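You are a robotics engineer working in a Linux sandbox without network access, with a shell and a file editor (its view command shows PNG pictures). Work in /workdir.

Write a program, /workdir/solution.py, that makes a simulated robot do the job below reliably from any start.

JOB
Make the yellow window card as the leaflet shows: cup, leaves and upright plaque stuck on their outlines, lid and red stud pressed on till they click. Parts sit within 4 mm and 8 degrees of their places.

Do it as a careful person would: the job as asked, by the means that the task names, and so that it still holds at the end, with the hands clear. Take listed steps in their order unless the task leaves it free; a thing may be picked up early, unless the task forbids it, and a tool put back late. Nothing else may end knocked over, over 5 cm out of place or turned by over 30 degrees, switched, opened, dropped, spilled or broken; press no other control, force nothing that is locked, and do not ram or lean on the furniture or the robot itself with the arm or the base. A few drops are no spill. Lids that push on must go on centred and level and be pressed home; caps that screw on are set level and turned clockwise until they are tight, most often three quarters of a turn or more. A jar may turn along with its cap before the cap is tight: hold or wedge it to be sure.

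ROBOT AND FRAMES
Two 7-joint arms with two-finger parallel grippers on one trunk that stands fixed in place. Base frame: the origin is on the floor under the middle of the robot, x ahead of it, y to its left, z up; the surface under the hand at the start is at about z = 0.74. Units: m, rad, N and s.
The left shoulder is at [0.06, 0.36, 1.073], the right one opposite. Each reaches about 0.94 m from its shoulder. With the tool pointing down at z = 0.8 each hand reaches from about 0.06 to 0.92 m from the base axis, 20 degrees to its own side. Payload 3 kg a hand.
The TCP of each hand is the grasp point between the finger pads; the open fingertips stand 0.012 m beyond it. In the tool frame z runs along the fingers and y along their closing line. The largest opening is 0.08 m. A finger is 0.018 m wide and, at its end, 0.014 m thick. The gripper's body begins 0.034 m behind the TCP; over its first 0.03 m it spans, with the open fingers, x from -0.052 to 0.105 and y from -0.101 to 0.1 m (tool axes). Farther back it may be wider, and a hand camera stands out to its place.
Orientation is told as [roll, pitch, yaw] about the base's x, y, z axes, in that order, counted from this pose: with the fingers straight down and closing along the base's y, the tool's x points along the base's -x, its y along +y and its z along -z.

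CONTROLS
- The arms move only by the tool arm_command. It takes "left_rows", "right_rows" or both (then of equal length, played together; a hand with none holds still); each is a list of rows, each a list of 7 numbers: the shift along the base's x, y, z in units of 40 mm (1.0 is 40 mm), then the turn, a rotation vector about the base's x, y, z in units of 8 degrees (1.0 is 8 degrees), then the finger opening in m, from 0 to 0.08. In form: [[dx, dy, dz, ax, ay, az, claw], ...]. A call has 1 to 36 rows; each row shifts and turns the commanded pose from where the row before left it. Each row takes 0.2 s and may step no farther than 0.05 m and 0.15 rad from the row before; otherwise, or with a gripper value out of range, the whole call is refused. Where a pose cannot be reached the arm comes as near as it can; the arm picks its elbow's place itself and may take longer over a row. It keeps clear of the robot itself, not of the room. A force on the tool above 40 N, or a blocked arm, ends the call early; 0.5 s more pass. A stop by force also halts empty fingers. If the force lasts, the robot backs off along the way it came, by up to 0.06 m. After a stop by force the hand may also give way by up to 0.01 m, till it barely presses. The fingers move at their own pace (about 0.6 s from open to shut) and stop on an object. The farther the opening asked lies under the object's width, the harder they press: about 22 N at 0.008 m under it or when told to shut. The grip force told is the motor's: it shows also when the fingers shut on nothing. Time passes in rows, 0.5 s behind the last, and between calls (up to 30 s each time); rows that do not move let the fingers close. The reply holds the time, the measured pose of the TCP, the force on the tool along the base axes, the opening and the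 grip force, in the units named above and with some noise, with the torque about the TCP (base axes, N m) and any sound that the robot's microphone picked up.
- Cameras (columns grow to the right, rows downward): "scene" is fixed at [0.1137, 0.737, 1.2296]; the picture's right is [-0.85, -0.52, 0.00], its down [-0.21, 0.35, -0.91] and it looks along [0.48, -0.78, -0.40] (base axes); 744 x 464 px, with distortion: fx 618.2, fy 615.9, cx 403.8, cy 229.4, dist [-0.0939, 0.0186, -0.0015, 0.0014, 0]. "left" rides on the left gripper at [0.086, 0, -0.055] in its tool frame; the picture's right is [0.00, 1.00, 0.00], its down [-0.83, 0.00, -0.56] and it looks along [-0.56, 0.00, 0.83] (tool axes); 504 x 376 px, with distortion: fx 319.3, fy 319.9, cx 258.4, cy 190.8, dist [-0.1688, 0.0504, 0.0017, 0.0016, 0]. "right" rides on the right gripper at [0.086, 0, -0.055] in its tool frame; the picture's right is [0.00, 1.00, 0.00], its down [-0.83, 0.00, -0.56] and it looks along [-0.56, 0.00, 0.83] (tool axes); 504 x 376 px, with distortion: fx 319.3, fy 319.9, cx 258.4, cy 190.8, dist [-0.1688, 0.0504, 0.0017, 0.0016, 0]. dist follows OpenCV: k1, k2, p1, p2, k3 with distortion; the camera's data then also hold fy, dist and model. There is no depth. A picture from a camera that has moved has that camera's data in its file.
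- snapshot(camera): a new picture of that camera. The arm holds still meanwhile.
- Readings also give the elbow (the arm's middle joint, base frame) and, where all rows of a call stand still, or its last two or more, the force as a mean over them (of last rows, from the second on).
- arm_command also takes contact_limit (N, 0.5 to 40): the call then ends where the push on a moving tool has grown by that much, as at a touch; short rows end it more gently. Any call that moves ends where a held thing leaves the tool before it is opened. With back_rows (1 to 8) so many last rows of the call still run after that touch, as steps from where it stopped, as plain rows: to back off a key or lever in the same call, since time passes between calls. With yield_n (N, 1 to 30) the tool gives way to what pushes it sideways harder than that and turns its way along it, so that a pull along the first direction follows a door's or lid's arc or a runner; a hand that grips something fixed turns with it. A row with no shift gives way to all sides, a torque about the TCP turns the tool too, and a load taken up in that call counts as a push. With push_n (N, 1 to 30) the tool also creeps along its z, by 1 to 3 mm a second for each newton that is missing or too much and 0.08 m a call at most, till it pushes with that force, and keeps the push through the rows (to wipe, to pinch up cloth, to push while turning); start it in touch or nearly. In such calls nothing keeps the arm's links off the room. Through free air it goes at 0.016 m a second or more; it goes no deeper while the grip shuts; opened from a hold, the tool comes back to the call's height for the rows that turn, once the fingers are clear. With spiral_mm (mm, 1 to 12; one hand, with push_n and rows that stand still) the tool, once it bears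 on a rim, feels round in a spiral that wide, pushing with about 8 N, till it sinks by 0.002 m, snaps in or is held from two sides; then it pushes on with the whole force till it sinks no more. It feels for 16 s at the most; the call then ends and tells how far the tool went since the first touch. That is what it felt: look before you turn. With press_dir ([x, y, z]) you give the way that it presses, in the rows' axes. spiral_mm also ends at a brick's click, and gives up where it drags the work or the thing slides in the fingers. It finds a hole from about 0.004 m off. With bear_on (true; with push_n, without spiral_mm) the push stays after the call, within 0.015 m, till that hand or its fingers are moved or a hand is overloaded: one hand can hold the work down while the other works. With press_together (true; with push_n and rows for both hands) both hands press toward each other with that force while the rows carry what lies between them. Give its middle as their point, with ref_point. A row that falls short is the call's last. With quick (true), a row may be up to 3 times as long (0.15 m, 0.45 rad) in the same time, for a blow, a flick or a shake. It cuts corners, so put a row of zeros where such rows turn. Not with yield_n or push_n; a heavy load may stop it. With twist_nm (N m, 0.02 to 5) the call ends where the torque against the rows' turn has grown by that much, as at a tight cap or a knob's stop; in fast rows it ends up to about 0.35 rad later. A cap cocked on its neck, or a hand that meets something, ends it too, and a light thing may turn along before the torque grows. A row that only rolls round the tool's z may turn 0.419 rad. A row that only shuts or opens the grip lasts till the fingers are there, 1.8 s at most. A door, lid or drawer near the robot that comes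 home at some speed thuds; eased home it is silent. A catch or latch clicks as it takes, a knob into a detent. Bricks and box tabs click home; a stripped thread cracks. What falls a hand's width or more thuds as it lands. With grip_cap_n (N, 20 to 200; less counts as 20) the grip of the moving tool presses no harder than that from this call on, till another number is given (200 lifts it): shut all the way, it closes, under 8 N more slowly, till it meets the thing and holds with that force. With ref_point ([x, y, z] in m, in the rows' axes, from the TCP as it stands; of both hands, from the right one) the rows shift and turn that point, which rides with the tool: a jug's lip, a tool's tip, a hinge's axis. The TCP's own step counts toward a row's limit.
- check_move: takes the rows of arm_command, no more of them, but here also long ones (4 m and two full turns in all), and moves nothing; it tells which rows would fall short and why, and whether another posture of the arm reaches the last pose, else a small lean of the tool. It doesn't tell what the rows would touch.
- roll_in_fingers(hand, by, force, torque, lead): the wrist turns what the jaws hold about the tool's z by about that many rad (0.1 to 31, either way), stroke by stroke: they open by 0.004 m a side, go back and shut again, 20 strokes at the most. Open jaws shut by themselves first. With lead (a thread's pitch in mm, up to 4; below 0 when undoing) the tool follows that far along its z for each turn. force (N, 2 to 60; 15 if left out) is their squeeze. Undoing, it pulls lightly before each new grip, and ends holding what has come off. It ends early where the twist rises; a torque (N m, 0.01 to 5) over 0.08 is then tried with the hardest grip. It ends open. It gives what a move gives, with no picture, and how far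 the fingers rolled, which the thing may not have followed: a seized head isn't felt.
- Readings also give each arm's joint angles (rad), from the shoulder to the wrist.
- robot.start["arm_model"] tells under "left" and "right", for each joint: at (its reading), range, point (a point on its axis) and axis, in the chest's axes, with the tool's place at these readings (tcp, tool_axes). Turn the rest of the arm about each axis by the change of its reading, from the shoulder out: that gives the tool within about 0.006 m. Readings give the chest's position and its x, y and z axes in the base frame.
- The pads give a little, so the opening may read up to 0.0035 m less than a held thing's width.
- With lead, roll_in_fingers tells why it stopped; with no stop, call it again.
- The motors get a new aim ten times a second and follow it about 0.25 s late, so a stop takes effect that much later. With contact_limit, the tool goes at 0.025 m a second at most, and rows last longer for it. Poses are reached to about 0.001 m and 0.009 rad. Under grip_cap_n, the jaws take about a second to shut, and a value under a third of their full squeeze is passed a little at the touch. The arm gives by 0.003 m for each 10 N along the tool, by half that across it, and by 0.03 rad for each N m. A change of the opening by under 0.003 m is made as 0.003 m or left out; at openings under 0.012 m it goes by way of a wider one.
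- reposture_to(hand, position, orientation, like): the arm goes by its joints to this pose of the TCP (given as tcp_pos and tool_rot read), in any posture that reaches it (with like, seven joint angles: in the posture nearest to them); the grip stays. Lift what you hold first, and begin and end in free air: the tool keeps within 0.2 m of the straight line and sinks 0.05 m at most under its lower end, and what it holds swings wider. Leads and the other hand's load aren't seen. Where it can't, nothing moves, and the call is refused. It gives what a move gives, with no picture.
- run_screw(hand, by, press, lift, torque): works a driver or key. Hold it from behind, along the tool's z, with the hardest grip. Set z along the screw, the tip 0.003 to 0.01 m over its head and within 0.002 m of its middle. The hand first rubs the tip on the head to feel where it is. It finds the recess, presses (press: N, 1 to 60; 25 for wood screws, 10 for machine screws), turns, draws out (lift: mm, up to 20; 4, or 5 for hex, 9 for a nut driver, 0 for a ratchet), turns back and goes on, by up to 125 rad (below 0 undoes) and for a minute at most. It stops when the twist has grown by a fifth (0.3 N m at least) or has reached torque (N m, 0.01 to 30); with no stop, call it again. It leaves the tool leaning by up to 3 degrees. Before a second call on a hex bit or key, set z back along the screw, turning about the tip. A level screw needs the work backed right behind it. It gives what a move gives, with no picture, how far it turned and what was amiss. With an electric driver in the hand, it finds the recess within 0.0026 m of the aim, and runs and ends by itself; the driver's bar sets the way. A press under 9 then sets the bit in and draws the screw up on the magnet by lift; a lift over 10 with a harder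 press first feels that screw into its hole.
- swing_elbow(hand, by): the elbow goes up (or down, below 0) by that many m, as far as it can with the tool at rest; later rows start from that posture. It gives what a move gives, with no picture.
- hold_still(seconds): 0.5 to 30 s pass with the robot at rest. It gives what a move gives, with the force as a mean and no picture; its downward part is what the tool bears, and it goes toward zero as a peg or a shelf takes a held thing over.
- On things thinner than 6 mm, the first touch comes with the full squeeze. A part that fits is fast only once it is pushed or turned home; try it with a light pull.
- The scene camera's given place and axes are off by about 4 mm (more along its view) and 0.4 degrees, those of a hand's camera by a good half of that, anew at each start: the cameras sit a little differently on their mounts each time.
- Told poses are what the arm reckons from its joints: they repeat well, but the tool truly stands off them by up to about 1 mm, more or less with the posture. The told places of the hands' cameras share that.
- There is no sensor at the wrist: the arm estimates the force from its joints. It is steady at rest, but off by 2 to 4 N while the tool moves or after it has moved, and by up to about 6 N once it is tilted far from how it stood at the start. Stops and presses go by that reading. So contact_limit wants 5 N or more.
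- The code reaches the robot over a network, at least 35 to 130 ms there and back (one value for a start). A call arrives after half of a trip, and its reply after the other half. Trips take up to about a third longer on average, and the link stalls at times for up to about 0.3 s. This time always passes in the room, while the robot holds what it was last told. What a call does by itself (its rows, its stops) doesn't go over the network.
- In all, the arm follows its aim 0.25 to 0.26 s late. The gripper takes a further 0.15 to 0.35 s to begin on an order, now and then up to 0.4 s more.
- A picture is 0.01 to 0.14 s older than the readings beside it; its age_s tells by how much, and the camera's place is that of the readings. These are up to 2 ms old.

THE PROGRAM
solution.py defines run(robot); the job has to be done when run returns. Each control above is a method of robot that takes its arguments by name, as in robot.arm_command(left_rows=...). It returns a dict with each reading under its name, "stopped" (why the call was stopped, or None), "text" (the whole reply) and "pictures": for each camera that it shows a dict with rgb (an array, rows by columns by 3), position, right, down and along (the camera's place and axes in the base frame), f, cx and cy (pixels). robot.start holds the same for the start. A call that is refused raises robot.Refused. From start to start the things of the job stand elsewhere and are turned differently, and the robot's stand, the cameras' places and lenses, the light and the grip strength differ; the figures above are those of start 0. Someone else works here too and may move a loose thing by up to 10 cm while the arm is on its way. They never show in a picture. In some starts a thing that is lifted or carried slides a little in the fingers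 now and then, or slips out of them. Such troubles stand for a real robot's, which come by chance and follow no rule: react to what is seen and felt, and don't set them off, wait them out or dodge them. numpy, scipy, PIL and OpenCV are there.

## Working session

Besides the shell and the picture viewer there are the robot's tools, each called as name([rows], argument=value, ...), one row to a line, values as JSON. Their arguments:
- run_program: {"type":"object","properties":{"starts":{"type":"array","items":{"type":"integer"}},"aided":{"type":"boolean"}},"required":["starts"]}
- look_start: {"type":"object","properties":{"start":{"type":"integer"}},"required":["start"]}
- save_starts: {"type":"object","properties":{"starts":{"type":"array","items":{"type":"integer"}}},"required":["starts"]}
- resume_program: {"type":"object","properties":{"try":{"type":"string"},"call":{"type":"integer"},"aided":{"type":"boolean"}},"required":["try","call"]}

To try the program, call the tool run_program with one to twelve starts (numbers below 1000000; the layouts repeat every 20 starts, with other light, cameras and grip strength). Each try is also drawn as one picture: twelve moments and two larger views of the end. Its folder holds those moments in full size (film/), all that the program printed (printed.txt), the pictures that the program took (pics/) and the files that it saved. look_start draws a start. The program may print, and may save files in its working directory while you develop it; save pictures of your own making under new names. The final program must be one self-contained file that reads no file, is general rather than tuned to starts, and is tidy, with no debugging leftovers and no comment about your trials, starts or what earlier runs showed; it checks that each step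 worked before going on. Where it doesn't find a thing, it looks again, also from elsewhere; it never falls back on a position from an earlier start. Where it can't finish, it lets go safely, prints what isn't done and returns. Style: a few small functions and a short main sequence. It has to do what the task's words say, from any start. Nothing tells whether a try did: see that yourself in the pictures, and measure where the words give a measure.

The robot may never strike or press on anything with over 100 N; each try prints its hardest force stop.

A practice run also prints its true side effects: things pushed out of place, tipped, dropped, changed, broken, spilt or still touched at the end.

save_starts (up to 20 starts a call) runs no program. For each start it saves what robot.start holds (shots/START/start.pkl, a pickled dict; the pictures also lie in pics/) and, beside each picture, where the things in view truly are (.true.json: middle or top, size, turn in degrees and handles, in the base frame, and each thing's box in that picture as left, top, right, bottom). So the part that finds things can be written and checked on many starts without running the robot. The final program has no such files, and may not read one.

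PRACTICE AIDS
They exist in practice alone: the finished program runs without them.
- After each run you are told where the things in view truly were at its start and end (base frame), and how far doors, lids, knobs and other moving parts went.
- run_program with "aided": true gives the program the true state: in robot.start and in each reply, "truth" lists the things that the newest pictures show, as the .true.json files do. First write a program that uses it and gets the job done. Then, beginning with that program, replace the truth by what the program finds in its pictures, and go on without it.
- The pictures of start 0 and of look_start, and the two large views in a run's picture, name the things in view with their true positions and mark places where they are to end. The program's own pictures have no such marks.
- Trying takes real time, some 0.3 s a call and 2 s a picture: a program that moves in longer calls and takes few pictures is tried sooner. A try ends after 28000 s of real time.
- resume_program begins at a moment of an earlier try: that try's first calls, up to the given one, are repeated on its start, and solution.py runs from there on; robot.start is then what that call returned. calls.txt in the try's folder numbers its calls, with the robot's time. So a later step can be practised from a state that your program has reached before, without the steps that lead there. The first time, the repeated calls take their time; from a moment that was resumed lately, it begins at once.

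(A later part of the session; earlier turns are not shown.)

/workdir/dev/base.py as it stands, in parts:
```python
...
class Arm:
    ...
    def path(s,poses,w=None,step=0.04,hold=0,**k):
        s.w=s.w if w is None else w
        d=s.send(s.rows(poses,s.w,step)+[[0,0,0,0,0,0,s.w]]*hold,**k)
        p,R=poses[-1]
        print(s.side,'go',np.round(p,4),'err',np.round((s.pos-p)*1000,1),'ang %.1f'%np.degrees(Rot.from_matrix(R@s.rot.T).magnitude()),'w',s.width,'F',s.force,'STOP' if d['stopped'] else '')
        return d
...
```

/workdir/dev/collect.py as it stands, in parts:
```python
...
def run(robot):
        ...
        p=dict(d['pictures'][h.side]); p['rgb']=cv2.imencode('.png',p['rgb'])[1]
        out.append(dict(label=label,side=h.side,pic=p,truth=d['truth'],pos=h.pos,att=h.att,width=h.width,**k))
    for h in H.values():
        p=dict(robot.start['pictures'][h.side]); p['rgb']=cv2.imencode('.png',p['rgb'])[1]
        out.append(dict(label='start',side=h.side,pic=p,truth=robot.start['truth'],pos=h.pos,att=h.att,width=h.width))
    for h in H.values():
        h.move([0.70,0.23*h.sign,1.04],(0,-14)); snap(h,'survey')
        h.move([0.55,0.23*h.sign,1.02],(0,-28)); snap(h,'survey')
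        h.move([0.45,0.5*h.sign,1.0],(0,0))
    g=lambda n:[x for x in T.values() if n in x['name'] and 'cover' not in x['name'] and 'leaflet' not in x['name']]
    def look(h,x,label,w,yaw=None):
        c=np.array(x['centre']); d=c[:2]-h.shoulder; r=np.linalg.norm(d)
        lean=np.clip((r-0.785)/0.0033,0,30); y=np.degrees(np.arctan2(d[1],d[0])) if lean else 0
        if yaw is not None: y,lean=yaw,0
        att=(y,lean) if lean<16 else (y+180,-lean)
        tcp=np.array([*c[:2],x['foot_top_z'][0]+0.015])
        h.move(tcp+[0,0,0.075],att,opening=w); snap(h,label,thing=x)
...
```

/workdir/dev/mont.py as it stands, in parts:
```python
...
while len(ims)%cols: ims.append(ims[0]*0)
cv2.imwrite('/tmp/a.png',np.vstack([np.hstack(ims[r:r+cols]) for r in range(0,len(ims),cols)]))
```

```bash
cd /workdir; cat > dev/data.py <<'E'
import pickle,glob,cv2,numpy as np,sys
def load(run):
    d=pickle.load(open(run+'/data.pkl','rb'))
    for s in d['shots']: s['pic']['rgb']=cv2.imdecode(s['pic']['rgb'],1)
    return d
def sheet(ims,cols,path='/tmp/a.png',k=1):
    ims=[cv2.resize(i,None,fx=k,fy=k,interpolation=cv2.INTER_AREA if k<1 else cv2.INTER_CUBIC) for i in ims]
    while len(ims)%cols: ims.append(ims[0]*0)
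    cv2.imwrite(path,np.vstack([np.hstack(ims[r:r+cols]) for r in range(0,len(ims),cols)])[...,::-1])
def label(i,t):
    i=np.ascontiguousarray(i); cv2.putText(i,t,(3,i.shape[0]-5),0,0.5,(0,0,0),3); cv2.putText(i,t,(3,i.shape[0]-5),0,0.5,(255,255,255),1); return i
E
python - <<'E'
import sys; sys.path.insert(0,'dev')
from data import *
d=load('runs/022_start15'); e=load('runs/022_start1')
sheet([label(s['pic']['rgb'][::-1,::-1],s['label']) for s in d['shots'][2:]+e['shots'][9:11]],4,k=0.85)
import pickle
st=pickle.load(open('shots/0/start.pkl','rb')); print([j['range'] for j in st['arm_model']['left']['joints']] if 'joints' in st['arm_model']['left'] else st['arm_model']['left'])
E
```

```text
{'at': [0.19478, 0.08308, 0.09023, 2.01411, -0.00681, 1.04283, 0.29007], 'range': [[-2.86234, 2.86234], [-1.72788, 1.72788], [-2.86234, 2.86234], [0.10472, 3.03687], [-2.86234, 2.86234], [-0.57596, 3.12414], [-3.64774, 2.07694]], 'point': [[0.06, 0.36, 0.0], [0.06, 0.36, 0.0], [0.0857, 0.3549, 0.3149], [0.1646, 0.3318, 0.3081], [0.5228, 0.2261, 0.1866], [0.5228, 0.2261, 0.1866], [0.6074, 0.2008, 0.0798]], 'axis': [[0.0, 0.0, -1.0], [0.1935, 0.9811, 0.0], [-0.0814, 0.0161, -0.9966], [0.2808, 0.9598, -0.0075], [-0.8289, 0.2464, 0.5021], [0.2841, 0.9588, -0.0015], [-0.0013, 0.002, 1.0]], 'slides': [False, False, False, False, False, False, False], 'tcp': [0.6075, 0.2006, -0.0202], 'tool_axes': [[-1.0, -0.002, -0.0013], [-0.002, 1.0, -0.002], [0.0013, -0.002, -1.0]]}
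```

View /tmp/a.png

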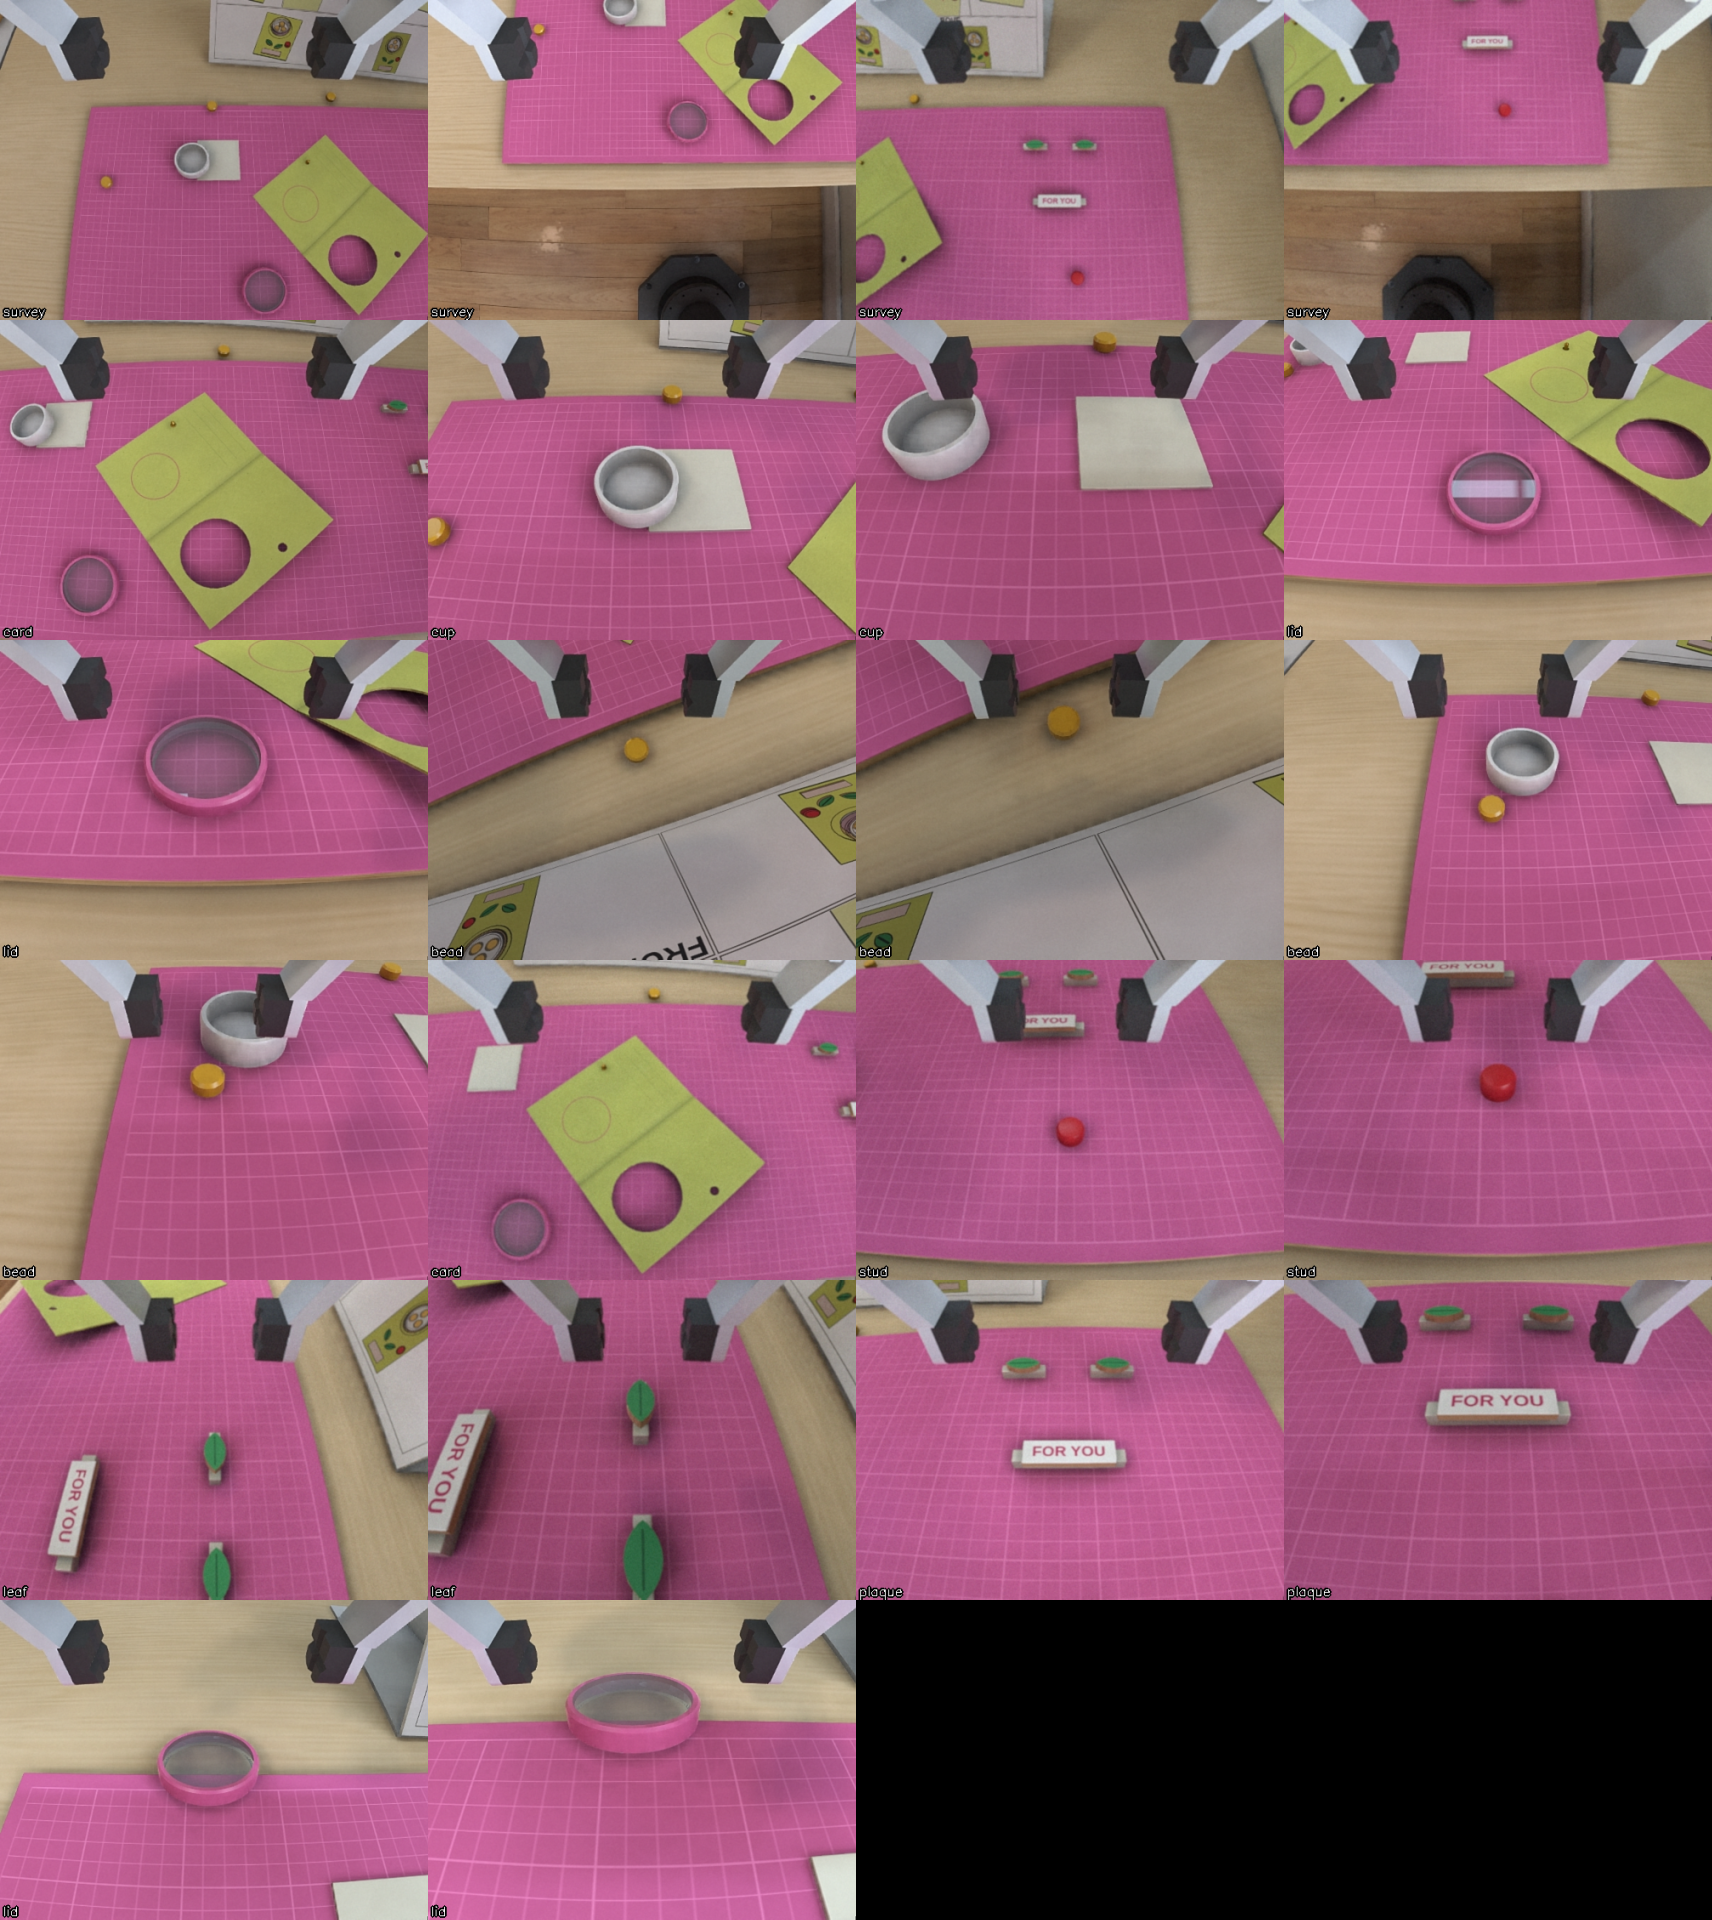

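```bash
cd /workdir; sed -i "s/^        print(self.side, 'move'.*/        if np.linalg.norm(self.pos-pos)>0.003 or r['stopped']: print(self.side,'move',np.round(pos,3),np.round(att),'err',np.round((self.pos-pos)*1000,1),r['stopped'])/" dev/core0.py; cat dev/core0.py dev/collect.py > solution.py
```

```text
(no output)
```

run_program(starts=[100,102,103,104,105,106,107,108,109], aided=true)

```text
start 100: the program ran to its end; ended at 54 s after 51 calls; force stops 0; side effects: none; picture: runs/023_start100/film.png
truly, at the start (base frame, m): yellow window card middle [0.62, -0.085, 0.754], turned -90.0 degrees; shaker cup middle [0.584, 0.134, 0.758], turned -61.0 degrees; gold shaker bead middle [0.506, -0.082, 0.754], turned -30.0 degrees; gold shaker bead middle [0.529, 0.123, 0.754], turned -92.0 degrees; gold shaker bead middle [0.472, 0.286, 0.754], turned 14.0 degrees; stick-on leaf middle [0.68, -0.235, 0.761], turned -90.0 degrees; stick-on leaf middle [0.68, -0.305, 0.761], turned -90.0 degrees; stick-on plaque middle [0.6, -0.27, 0.761], turned -90.0 degrees; shaker lid middle [0.67, 0.319, 0.755], turned 59.0 degrees; red press stud middle [0.453, -0.159, 0.755], turned 50.0 degrees; yellow window card cover middle [0.611, 0.014, 0.76], turned to 11.0 degrees (shut 180.0, open 0.0); pink project board middle [0.59, -0.035, 0.749], turned -90.0 degrees
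truly, at the end (base frame, m): yellow window card middle [0.62, -0.085, 0.754], turned -90.0 degrees; shaker cup middle [0.584, 0.134, 0.758], turned -61.0 degrees; gold shaker bead middle [0.506, -0.082, 0.754], turned -30.0 degrees; gold shaker bead middle [0.529, 0.123, 0.754], turned -92.0 degrees; gold shaker bead middle [0.472, 0.286, 0.754], turned 14.0 degrees; stick-on leaf middle [0.68, -0.235, 0.761], turned -90.0 degrees; stick-on leaf middle [0.68, -0.305, 0.761], turned -90.0 degrees; stick-on plaque middle [0.6, -0.27, 0.761], turned -90.0 degrees; shaker lid middle [0.67, 0.319, 0.755], turned 59.0 degrees; red press stud middle [0.453, -0.159, 0.755], turned 50.0 degrees
truly, parts that move: yellow window card cover turns from 180 (shut) to 0 (open) degrees: 11 at the start, 11 to 11 on the way, 11 at the end

start 102: the program ran to its end; ended at 58 s after 51 calls; force stops 2, the hardest at 49 N; side effects: none; picture: runs/023_start102/film.png
truly, at the start (base frame, m): yellow window card middle [0.683, 0.053, 0.754], turned 125.0 degrees; shaker cup middle [0.696, 0.394, 0.758], turned -10.0 degrees; gold shaker bead middle [0.862, 0.366, 0.754], turned 59.0 degrees; gold shaker bead middle [0.767, 0.312, 0.754], turned -109.0 degrees; gold shaker bead middle [0.755, 0.19, 0.754], turned -44.0 degrees; stick-on leaf middle [0.83, -0.135, 0.761], turned -90.0 degrees; stick-on leaf middle [0.83, -0.205, 0.761], turned -90.0 degrees; stick-on plaque middle [0.75, -0.17, 0.761], turned -90.0 degrees; shaker lid middle [0.593, 0.242, 0.755], turned -97.0 degrees; red press stud middle [0.675, -0.213, 0.755], turned -146.0 degrees; pink project board middle [0.74, 0.065, 0.749], turned -90.0 degrees; yellow window card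 cover middle [0.747, -0.023, 0.76], turned to 11.0 degrees (shut 180.0, open 0.0)
truly, at the end (base frame, m): yellow window card middle [0.683, 0.053, 0.754], turned 125.0 degrees; shaker cup middle [0.696, 0.394, 0.758], turned -10.0 degrees; gold shaker bead middle [0.862, 0.366, 0.754], turned 59.0 degrees; gold shaker bead middle [0.767, 0.312, 0.754], turned -109.0 degrees; gold shaker bead middle [0.755, 0.19, 0.754], turned -44.0 degrees; stick-on leaf middle [0.83, -0.135, 0.761], turned -90.0 degrees; stick-on leaf middle [0.83, -0.205, 0.761], turned -90.0 degrees; stick-on plaque middle [0.75, -0.17, 0.761], turned -90.0 degrees; shaker lid middle [0.593, 0.242, 0.755], turned -97.0 degrees; red press stud middle [0.675, -0.213, 0.755], turned -146.0 degrees
truly, parts that move: yellow window card cover turns from 180 (shut) to 0 (open) degrees: 11 at the start, 11 to 11 on the way, 11 at the end
right move [ 0.45 -0.5   1.  ] [0 0] err [17.9 50.8  2.4] stopped in row 8 (right hand): the force on the tool passed its limit at 49 N (the readings are from after the stop); the commanded pose is now the measured one
right move [ 0.45 -0.5   1.  ] [0 0] err [ 38.8  50.5 -20.5] stopped in row 12 (right hand): the force on the tool passed its limit at 40 N (the readings are from after the stop); the commanded pose is now the measured one

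start 103: the program ran to its end; ended at 52 s after 51 calls; force stops 2, the hardest at 40 N; side effects: none; picture: runs/023_start103/film.png
truly, at the start (base frame, m): yellow window card middle [0.591, 0.058, 0.754], turned -8.0 degrees; shaker cup middle [0.537, 0.296, 0.758], turned -99.0 degrees; gold shaker bead middle [0.518, 0.381, 0.754], turned 140.0 degrees; gold shaker bead middle [0.561, 0.421, 0.754], turned -76.0 degrees; gold shaker bead middle [0.763, 0.331, 0.744], turned -125.0 degrees; stick-on leaf middle [0.68, -0.135, 0.761], turned -90.0 degrees; stick-on leaf middle [0.68, -0.205, 0.761], turned -90.0 degrees; stick-on plaque middle [0.6, -0.17, 0.761], turned -90.0 degrees; shaker lid middle [0.7, 0.364, 0.755], turned 28.0 degrees; red press stud middle [0.722, -0.001, 0.755], turned 100.0 degrees; window card leaflet middle [0.928, -0.017, 0.873], turned -108.0 degrees; pink project board middle [0.59, 0.065, 0.749], turned -90.0 degrees; yellow window card cover middle [0.491, 0.063, 0.76], turned to 11.0 degrees (shut 180.0, open 0.0)
truly, at the end (base frame, m): yellow window card middle [0.591, 0.058, 0.754], turned -8.0 degrees; shaker cup middle [0.537, 0.296, 0.758], turned -99.0 degrees; gold shaker bead middle [0.518, 0.381, 0.754], turned 140.0 degrees; gold shaker bead middle [0.561, 0.421, 0.754], turned -76.0 degrees; gold shaker bead middle [0.763, 0.331, 0.744], turned -125.0 degrees; stick-on leaf middle [0.68, -0.135, 0.761], turned -90.0 degrees; stick-on leaf middle [0.68, -0.205, 0.761], turned -90.0 degrees; stick-on plaque middle [0.6, -0.17, 0.761], turned -90.0 degrees; shaker lid middle [0.7, 0.364, 0.755], turned 28.0 degrees; red press stud middle [0.722, -0.001, 0.755], turned 100.0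 degrees
truly, parts that move: yellow window card cover turns from 180 (shut) to 0 (open) degrees: 11 at the start, 11 to 11 on the way, 11 at the end
right move [ 0.45 -0.5   1.  ] [0 0] err [19.  50.2  3.4] stopped in row 8 (right hand): the force on the tool passed its limit at 40 N (the readings are from after the stop); the commanded pose is now the measured one
right move [ 0.45 -0.5   1.  ] [0 0] err [ 22.3  50.6 -23.8] stopped in row 10 (right hand): the force on the tool passed its limit at 40 N (the readings are from after the stop); the commanded pose is now the measured one

start 104: the program ran to its end; ended at 58 s after 51 calls; force stops 0; side effects: none; picture: runs/023_start104/film.png
truly, at the start (base frame, m): yellow window card middle [0.627, -0.004, 0.754], turned -179.0 degrees; shaker cup middle [0.796, 0.257, 0.758], turned -56.0 degrees; gold shaker bead middle [0.504, 0.15, 0.754], turned -20.0 degrees; gold shaker bead middle [0.531, -0.086, 0.754], turned -65.0 degrees; gold shaker bead middle [0.524, 0.014, 0.754], turned 69.0 degrees; stick-on leaf middle [0.73, -0.235, 0.761], turned -90.0 degrees; stick-on leaf middle [0.73, -0.305, 0.761], turned -90.0 degrees; stick-on plaque middle [0.65, -0.27, 0.761], turned -90.0 degrees; shaker lid middle [0.724, 0.356, 0.755], turned 121.0 degrees; red press stud middle [0.707, -0.387, 0.755], turned -74.0 degrees; pink project board middle [0.64, -0.035, 0.749], turned -90.0 degrees
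truly, at the end (base frame, m): yellow window card middle [0.627, -0.004, 0.754], turned -179.0 degrees; shaker cup middle [0.796, 0.257, 0.758], turned -56.0 degrees; gold shaker bead middle [0.504, 0.15, 0.754], turned -20.0 degrees; gold shaker bead middle [0.531, -0.086, 0.754], turned -65.0 degrees; gold shaker bead middle [0.524, 0.014, 0.754], turned 69.0 degrees; stick-on leaf middle [0.73, -0.235, 0.761], turned -90.0 degrees; stick-on leaf middle [0.73, -0.305, 0.761], turned -90.0 degrees; stick-on plaque middle [0.65, -0.27, 0.761], turned -90.0 degrees; shaker lid middle [0.724, 0.356, 0.755], turned 121.0 degrees; red press stud middle [0.707, -0.387, 0.755], turned -74.0 degrees
truly, parts that move: yellow window card cover turns from 180 (shut) to 0 (open) degrees: 11 at the start, 11 to 11 on the way, 11 at the end

start 105: the program ran to its end; ended at 57 s after 51 calls; force stops 2, the hardest at 47 N; side effects: none; picture: runs/023_start105/film.png
truly, at the start (base frame, m): yellow window card middle [0.713, 0.065, 0.754], turned -107.0 degrees; shaker cup middle [0.559, 0.142, 0.758], turned 95.0 degrees; gold shaker bead middle [0.676, 0.322, 0.754], turned -46.0 degrees; gold shaker bead middle [0.604, 0.231, 0.754], turned -7.0 degrees; gold shaker bead middle [0.727, 0.431, 0.754], turned 29.0 degrees; stick-on leaf middle [0.78, -0.135, 0.761], turned -90.0 degrees; stick-on leaf middle [0.78, -0.205, 0.761], turned -90.0 degrees; stick-on plaque middle [0.7, -0.17, 0.761], turned -90.0 degrees; shaker lid middle [0.755, 0.281, 0.757], turned -90.0 degrees; red press stud middle [0.785, -0.287, 0.755], turned 100.0 degrees; yellow window card cover middle [0.734, 0.163, 0.76], turned to 11.0 degrees (shut 180.0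, open 0.0); pink project board middle [0.69, 0.065, 0.749], turned -90.0 degrees
truly, at the end (base frame, m): yellow window card middle [0.713, 0.065, 0.754], turned -107.0 degrees; shaker cup middle [0.559, 0.142, 0.758], turned 95.0 degrees; gold shaker bead middle [0.676, 0.322, 0.754], turned -46.0 degrees; gold shaker bead middle [0.604, 0.231, 0.754], turned -7.0 degrees; gold shaker bead middle [0.727, 0.431, 0.754], turned 29.0 degrees; stick-on leaf middle [0.78, -0.135, 0.761], turned -90.0 degrees; stick-on leaf middle [0.78, -0.205, 0.761], turned -90.0 degrees; stick-on plaque middle [0.7, -0.17, 0.761], turned -90.0 degrees; shaker lid middle [0.755, 0.281, 0.757], turned -90.0 degrees; red press stud middle [0.785, -0.287, 0.755], turned 100.0 degrees
truly, parts that move: yellow window card cover turns from 180 (shut) to 0 (open) degrees: 11 at the start, 11 to 11 on the way, 11 at the end
right move [ 0.45 -0.5   1.  ] [0 0] err [16.  50.   1.9] stopped in row 8 (right hand): the force on the tool passed its limit at 47 N (the readings are from after the stop); the commanded pose is now the measured one
right move [0.725 0.113 0.943] [  0 -15] err [-27.8 -61.3   6.7] None
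right move [ 0.45 -0.5   1.  ] [0 0] err [ 34.8  50.3 -22.9] stopped in row 12 (right hand): the force on the tool passed its limit at 40 N (the readings are from after the stop); the commanded pose is now the measured one

start 106: the program ran to its end; ended at 58 s after 51 calls; force stops 0; side effects: none; picture: runs/023_start106/film.png
truly, at the start (base frame, m): yellow window card middle [0.72, -0.135, 0.754], turned -90.0 degrees; shaker cup middle [0.57, 0.109, 0.758], turned 20.0 degrees; gold shaker bead middle [0.636, 0.131, 0.754], turned -84.0 degrees; gold shaker bead middle [0.588, -0.069, 0.754], turned -112.0 degrees; gold shaker bead middle [0.617, -0.102, 0.754], turned 75.0 degrees; stick-on leaf middle [0.78, -0.285, 0.761], turned -90.0 degrees; stick-on leaf middle [0.78, -0.355, 0.761], turned -90.0 degrees; stick-on plaque middle [0.7, -0.32, 0.761], turned -90.0 degrees; shaker lid middle [0.798, 0.078, 0.756], turned 171.0 degrees; red press stud middle [0.749, -0.211, 0.755], turned -138.0 degrees; yellow window card cover middle [0.711, -0.036, 0.76], turned to 11.0 degrees (shut 180.0, open 0.0); pink project board middle [0.69, -0.085, 0.749], turned -90.0 degrees
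truly, at the end (base frame, m): yellow window card middle [0.72, -0.135, 0.754], turned -90.0 degrees; shaker cup middle [0.57, 0.109, 0.758], turned 20.0 degrees; gold shaker bead middle [0.636, 0.131, 0.754], turned -84.0 degrees; gold shaker bead middle [0.588, -0.069, 0.754], turned -112.0 degrees; gold shaker bead middle [0.617, -0.102, 0.754], turned 75.0 degrees; stick-on leaf middle [0.78, -0.285, 0.761], turned -90.0 degrees; stick-on leaf middle [0.78, -0.355, 0.761], turned -90.0 degrees; stick-on plaque middle [0.7, -0.32, 0.761], turned -90.0 degrees; shaker lid middle [0.798, 0.078, 0.756], turned 171.0 degrees; red press stud middle [0.749, -0.211, 0.755], turned -138.0 degrees
truly, parts that move: yellow window card cover turns from 180 (shut) to 0 (open) degrees: 11 at the start, 11 to 11 on the way, 11 at the end
left move [ 0.717 -0.085  0.943] [  0 -15] err [-18.9  39.4   3.6] None

start 107: the program ran to its end; ended at 63 s after 51 calls; force stops 2, the hardest at 46 N; side effects: none; picture: runs/023_start107/film.png
truly, at the start (base frame, m): yellow window card middle [0.546, 0.185, 0.755], turned -171.0 degrees; shaker cup middle [0.495, 0.318, 0.758], turned 45.0 degrees; gold shaker bead middle [0.419, 0.092, 0.754], turned -84.0 degrees; gold shaker bead middle [0.539, 0.442, 0.754], turned 131.0 degrees; gold shaker bead middle [0.671, 0.315, 0.754], turned 45.0 degrees; stick-on leaf middle [0.63, -0.135, 0.761], turned -90.0 degrees; stick-on leaf middle [0.63, -0.205, 0.761], turned -90.0 degrees; stick-on plaque middle [0.55, -0.17, 0.761], turned -90.0 degrees; shaker lid middle [0.64, 0.411, 0.755], turned 122.0 degrees; red press stud middle [0.713, -0.256, 0.745], turned -75.0 degrees; yellow window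 card cover middle [0.642, 0.209, 0.762], turned to 11.0 degrees (shut 180.0, open 0.0); pink project board middle [0.54, 0.065, 0.749], turned -90.0 degrees; window card leaflet middle [0.875, -0.014, 0.873], turned -94.0 degrees
truly, at the end (base frame, m): yellow window card middle [0.546, 0.185, 0.755], turned -171.0 degrees; shaker cup middle [0.495, 0.318, 0.758], turned 45.0 degrees; gold shaker bead middle [0.423, 0.008, 0.754], turned -85.0 degrees; gold shaker bead middle [0.539, 0.442, 0.754], turned 131.0 degrees; gold shaker bead middle [0.671, 0.315, 0.754], turned 45.0 degrees; stick-on leaf middle [0.63, -0.135, 0.761], turned -90.0 degrees; stick-on leaf middle [0.63, -0.205, 0.761], turned -90.0 degrees; stick-on plaque middle [0.55, -0.17, 0.761], turned -90.0 degrees; shaker lid middle [0.64, 0.411, 0.755], turned 122.0 degrees; red press stud middle [0.713, -0.256, 0.745], turned -75.0 degrees; yellow window card cover middle [0.642, 0.209, 0.762], turned to 11.0 degrees (shut 180.0, open 0.0)
truly, parts that move: yellow window card cover turns from 180 (shut) to 0 (open) degrees: 11 at the start, 11 to 11 on the way, 11 at the end
right move [ 0.45 -0.5   1.  ] [0 0] err [16.8 50.5  3.7] stopped in row 8 (right hand): the force on the tool passed its limit at 46 N (the readings are from after the stop); the commanded pose is now the measured one
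right move [0.592 0.193 0.944] [  0 -15] err [-1.5 -5.7 -0. ] None
right move [ 0.45 -0.5   1.  ] [0 0] err [ 14.1  50.8 -23.4] stopped in row 10 (right hand): the force on the tool passed its limit at 40 N (the readings are from after the stop); the commanded pose is now the measured one

start 108: the program ran to its end; ended at 54 s after 51 calls; force stops 0; side effects: none; picture: runs/023_start108/film.png
truly, at the start (base frame, m): yellow window card middle [0.562, -0.042, 0.754], turned 167.0 degrees; shaker cup middle [0.52, 0.113, 0.758], turned -131.0 degrees; gold shaker bead middle [0.536, 0.289, 0.754], turned 139.0 degrees; gold shaker bead middle [0.646, 0.089, 0.754], turned 58.0 degrees; gold shaker bead middle [0.736, 0.323, 0.754], turned -89.0 degrees; stick-on leaf middle [0.68, -0.235, 0.761], turned -90.0 degrees; stick-on leaf middle [0.68, -0.305, 0.761], turned -90.0 degrees; stick-on plaque middle [0.6, -0.27, 0.761], turned -90.0 degrees; shaker lid middle [0.614, 0.336, 0.755], turned -104.0 degrees; red press stud middle [0.566, -0.207, 0.755], turned 137.0 degrees; pink project board middle [0.59, -0.035, 0.749], turned -90.0 degrees; yellow window card cover middle [0.661, -0.057, 0.76], turned to 11.0 degrees (shut 180.0, open 0.0); window card leaflet middle [0.888, 0.047, 0.873], turned -97.0 degrees
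truly, at the end (base frame, m): yellow window card middle [0.562, -0.042, 0.754], turned 167.0 degrees; shaker cup middle [0.52, 0.113, 0.758], turned -131.0 degrees; gold shaker bead middle [0.536, 0.289, 0.754], turned 139.0 degrees; gold shaker bead middle [0.646, 0.089, 0.754], turned 58.0 degrees; gold shaker bead middle [0.736, 0.323, 0.754], turned -89.0 degrees; stick-on leaf middle [0.68, -0.235, 0.761], turned -90.0 degrees; stick-on leaf middle [0.68, -0.305, 0.761], turned -90.0 degrees; stick-on plaque middle [0.6, -0.27, 0.761], turned -90.0 degrees; shaker lid middle [0.614, 0.336, 0.755], turned -104.0 degrees; red press stud middle [0.566, -0.207, 0.755], turned 137.0 degrees
truly, parts that move: yellow window card cover turns from 180 (shut) to 0 (open) degrees: 11 at the start, 11 to 11 on the way, 11 at the end

start 109: the program ran to its end; ended at 58 s after 51 calls; force stops 0; side effects: none; picture: runs/023_start109/film.png
truly, at the start (base frame, m): yellow window card middle [0.659, 0.021, 0.754], turned 99.0 degrees; shaker cup middle [0.688, 0.387, 0.758], turned 73.0 degrees; gold shaker bead middle [0.682, 0.163, 0.754], turned -54.0 degrees; gold shaker bead middle [0.629, 0.391, 0.754], turned 101.0 degrees; gold shaker bead middle [0.556, 0.388, 0.754], turned 138.0 degrees; stick-on leaf middle [0.68, -0.185, 0.761], turned -90.0 degrees; stick-on leaf middle [0.68, -0.255, 0.761], turned -90.0 degrees; stick-on plaque middle [0.6, -0.22, 0.761], turned -90.0 degrees; shaker lid middle [0.486, 0.168, 0.755], turned 123.0 degrees; red press stud middle [0.478, 0.072, 0.755], turned -58.0 degrees; yellow window card cover middle [0.683, -0.075, 0.76], turned to 11.0 degrees (shut 180.0, open 0.0); pink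 project board middle [0.59, 0.015, 0.749], turned -90.0 degrees
truly, at the end (base frame, m): yellow window card middle [0.659, 0.021, 0.754], turned 99.0 degrees; shaker cup middle [0.688, 0.387, 0.758], turned 73.0 degrees; gold shaker bead middle [0.682, 0.163, 0.754], turned -54.0 degrees; gold shaker bead middle [0.629, 0.391, 0.754], turned 101.0 degrees; gold shaker bead middle [0.556, 0.388, 0.754], turned 138.0 degrees; stick-on leaf middle [0.68, -0.185, 0.761], turned -90.0 degrees; stick-on leaf middle [0.68, -0.255, 0.761], turned -90.0 degrees; stick-on plaque middle [0.6, -0.22, 0.761], turned -90.0 degrees; shaker lid middle [0.486, 0.168, 0.755], turned 123.0 degrees; red press stud middle [0.478, 0.072, 0.755], turned -58.0 degrees; pack of backing boards middle [0.75, 0.705, 0.749], turned -2.0 degrees
truly, parts that move: yellow window card cover turns from 180 (shut) to 0 (open) degrees: 11 at the start, 11 to 11 on the way, 11 at the end
```

View /workdir/runs/023_start107/film.png

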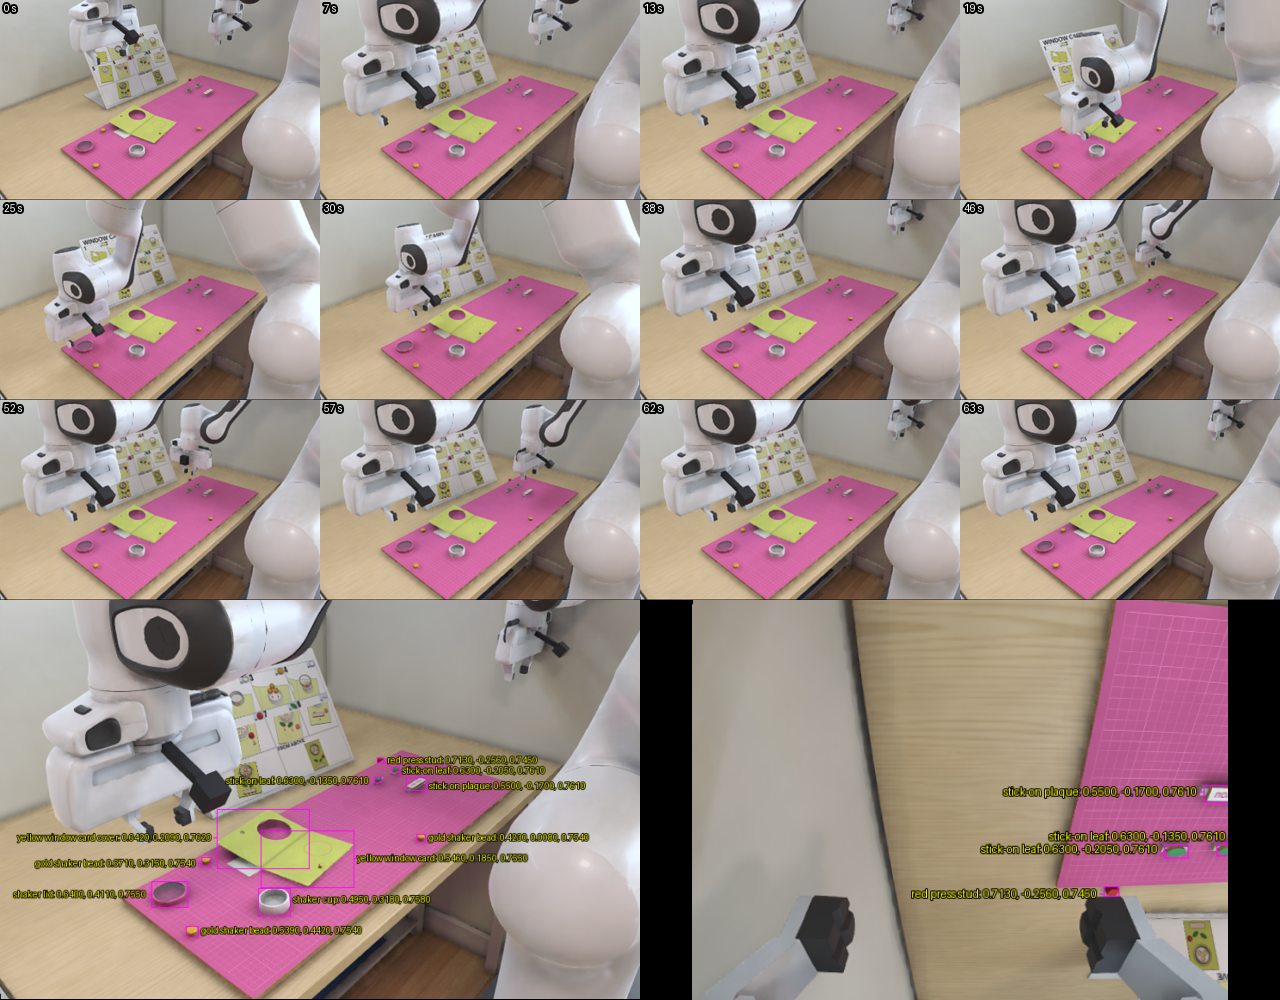

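```bash
cd /workdir; sed -i "s/\[0.45,0.5\*h.sign,1.0\]/[0.38,0.35*h.sign,1.0]/" dev/collect.py; cat dev/core0.py dev/collect.py > solution.py
```

```text
(no output)
```

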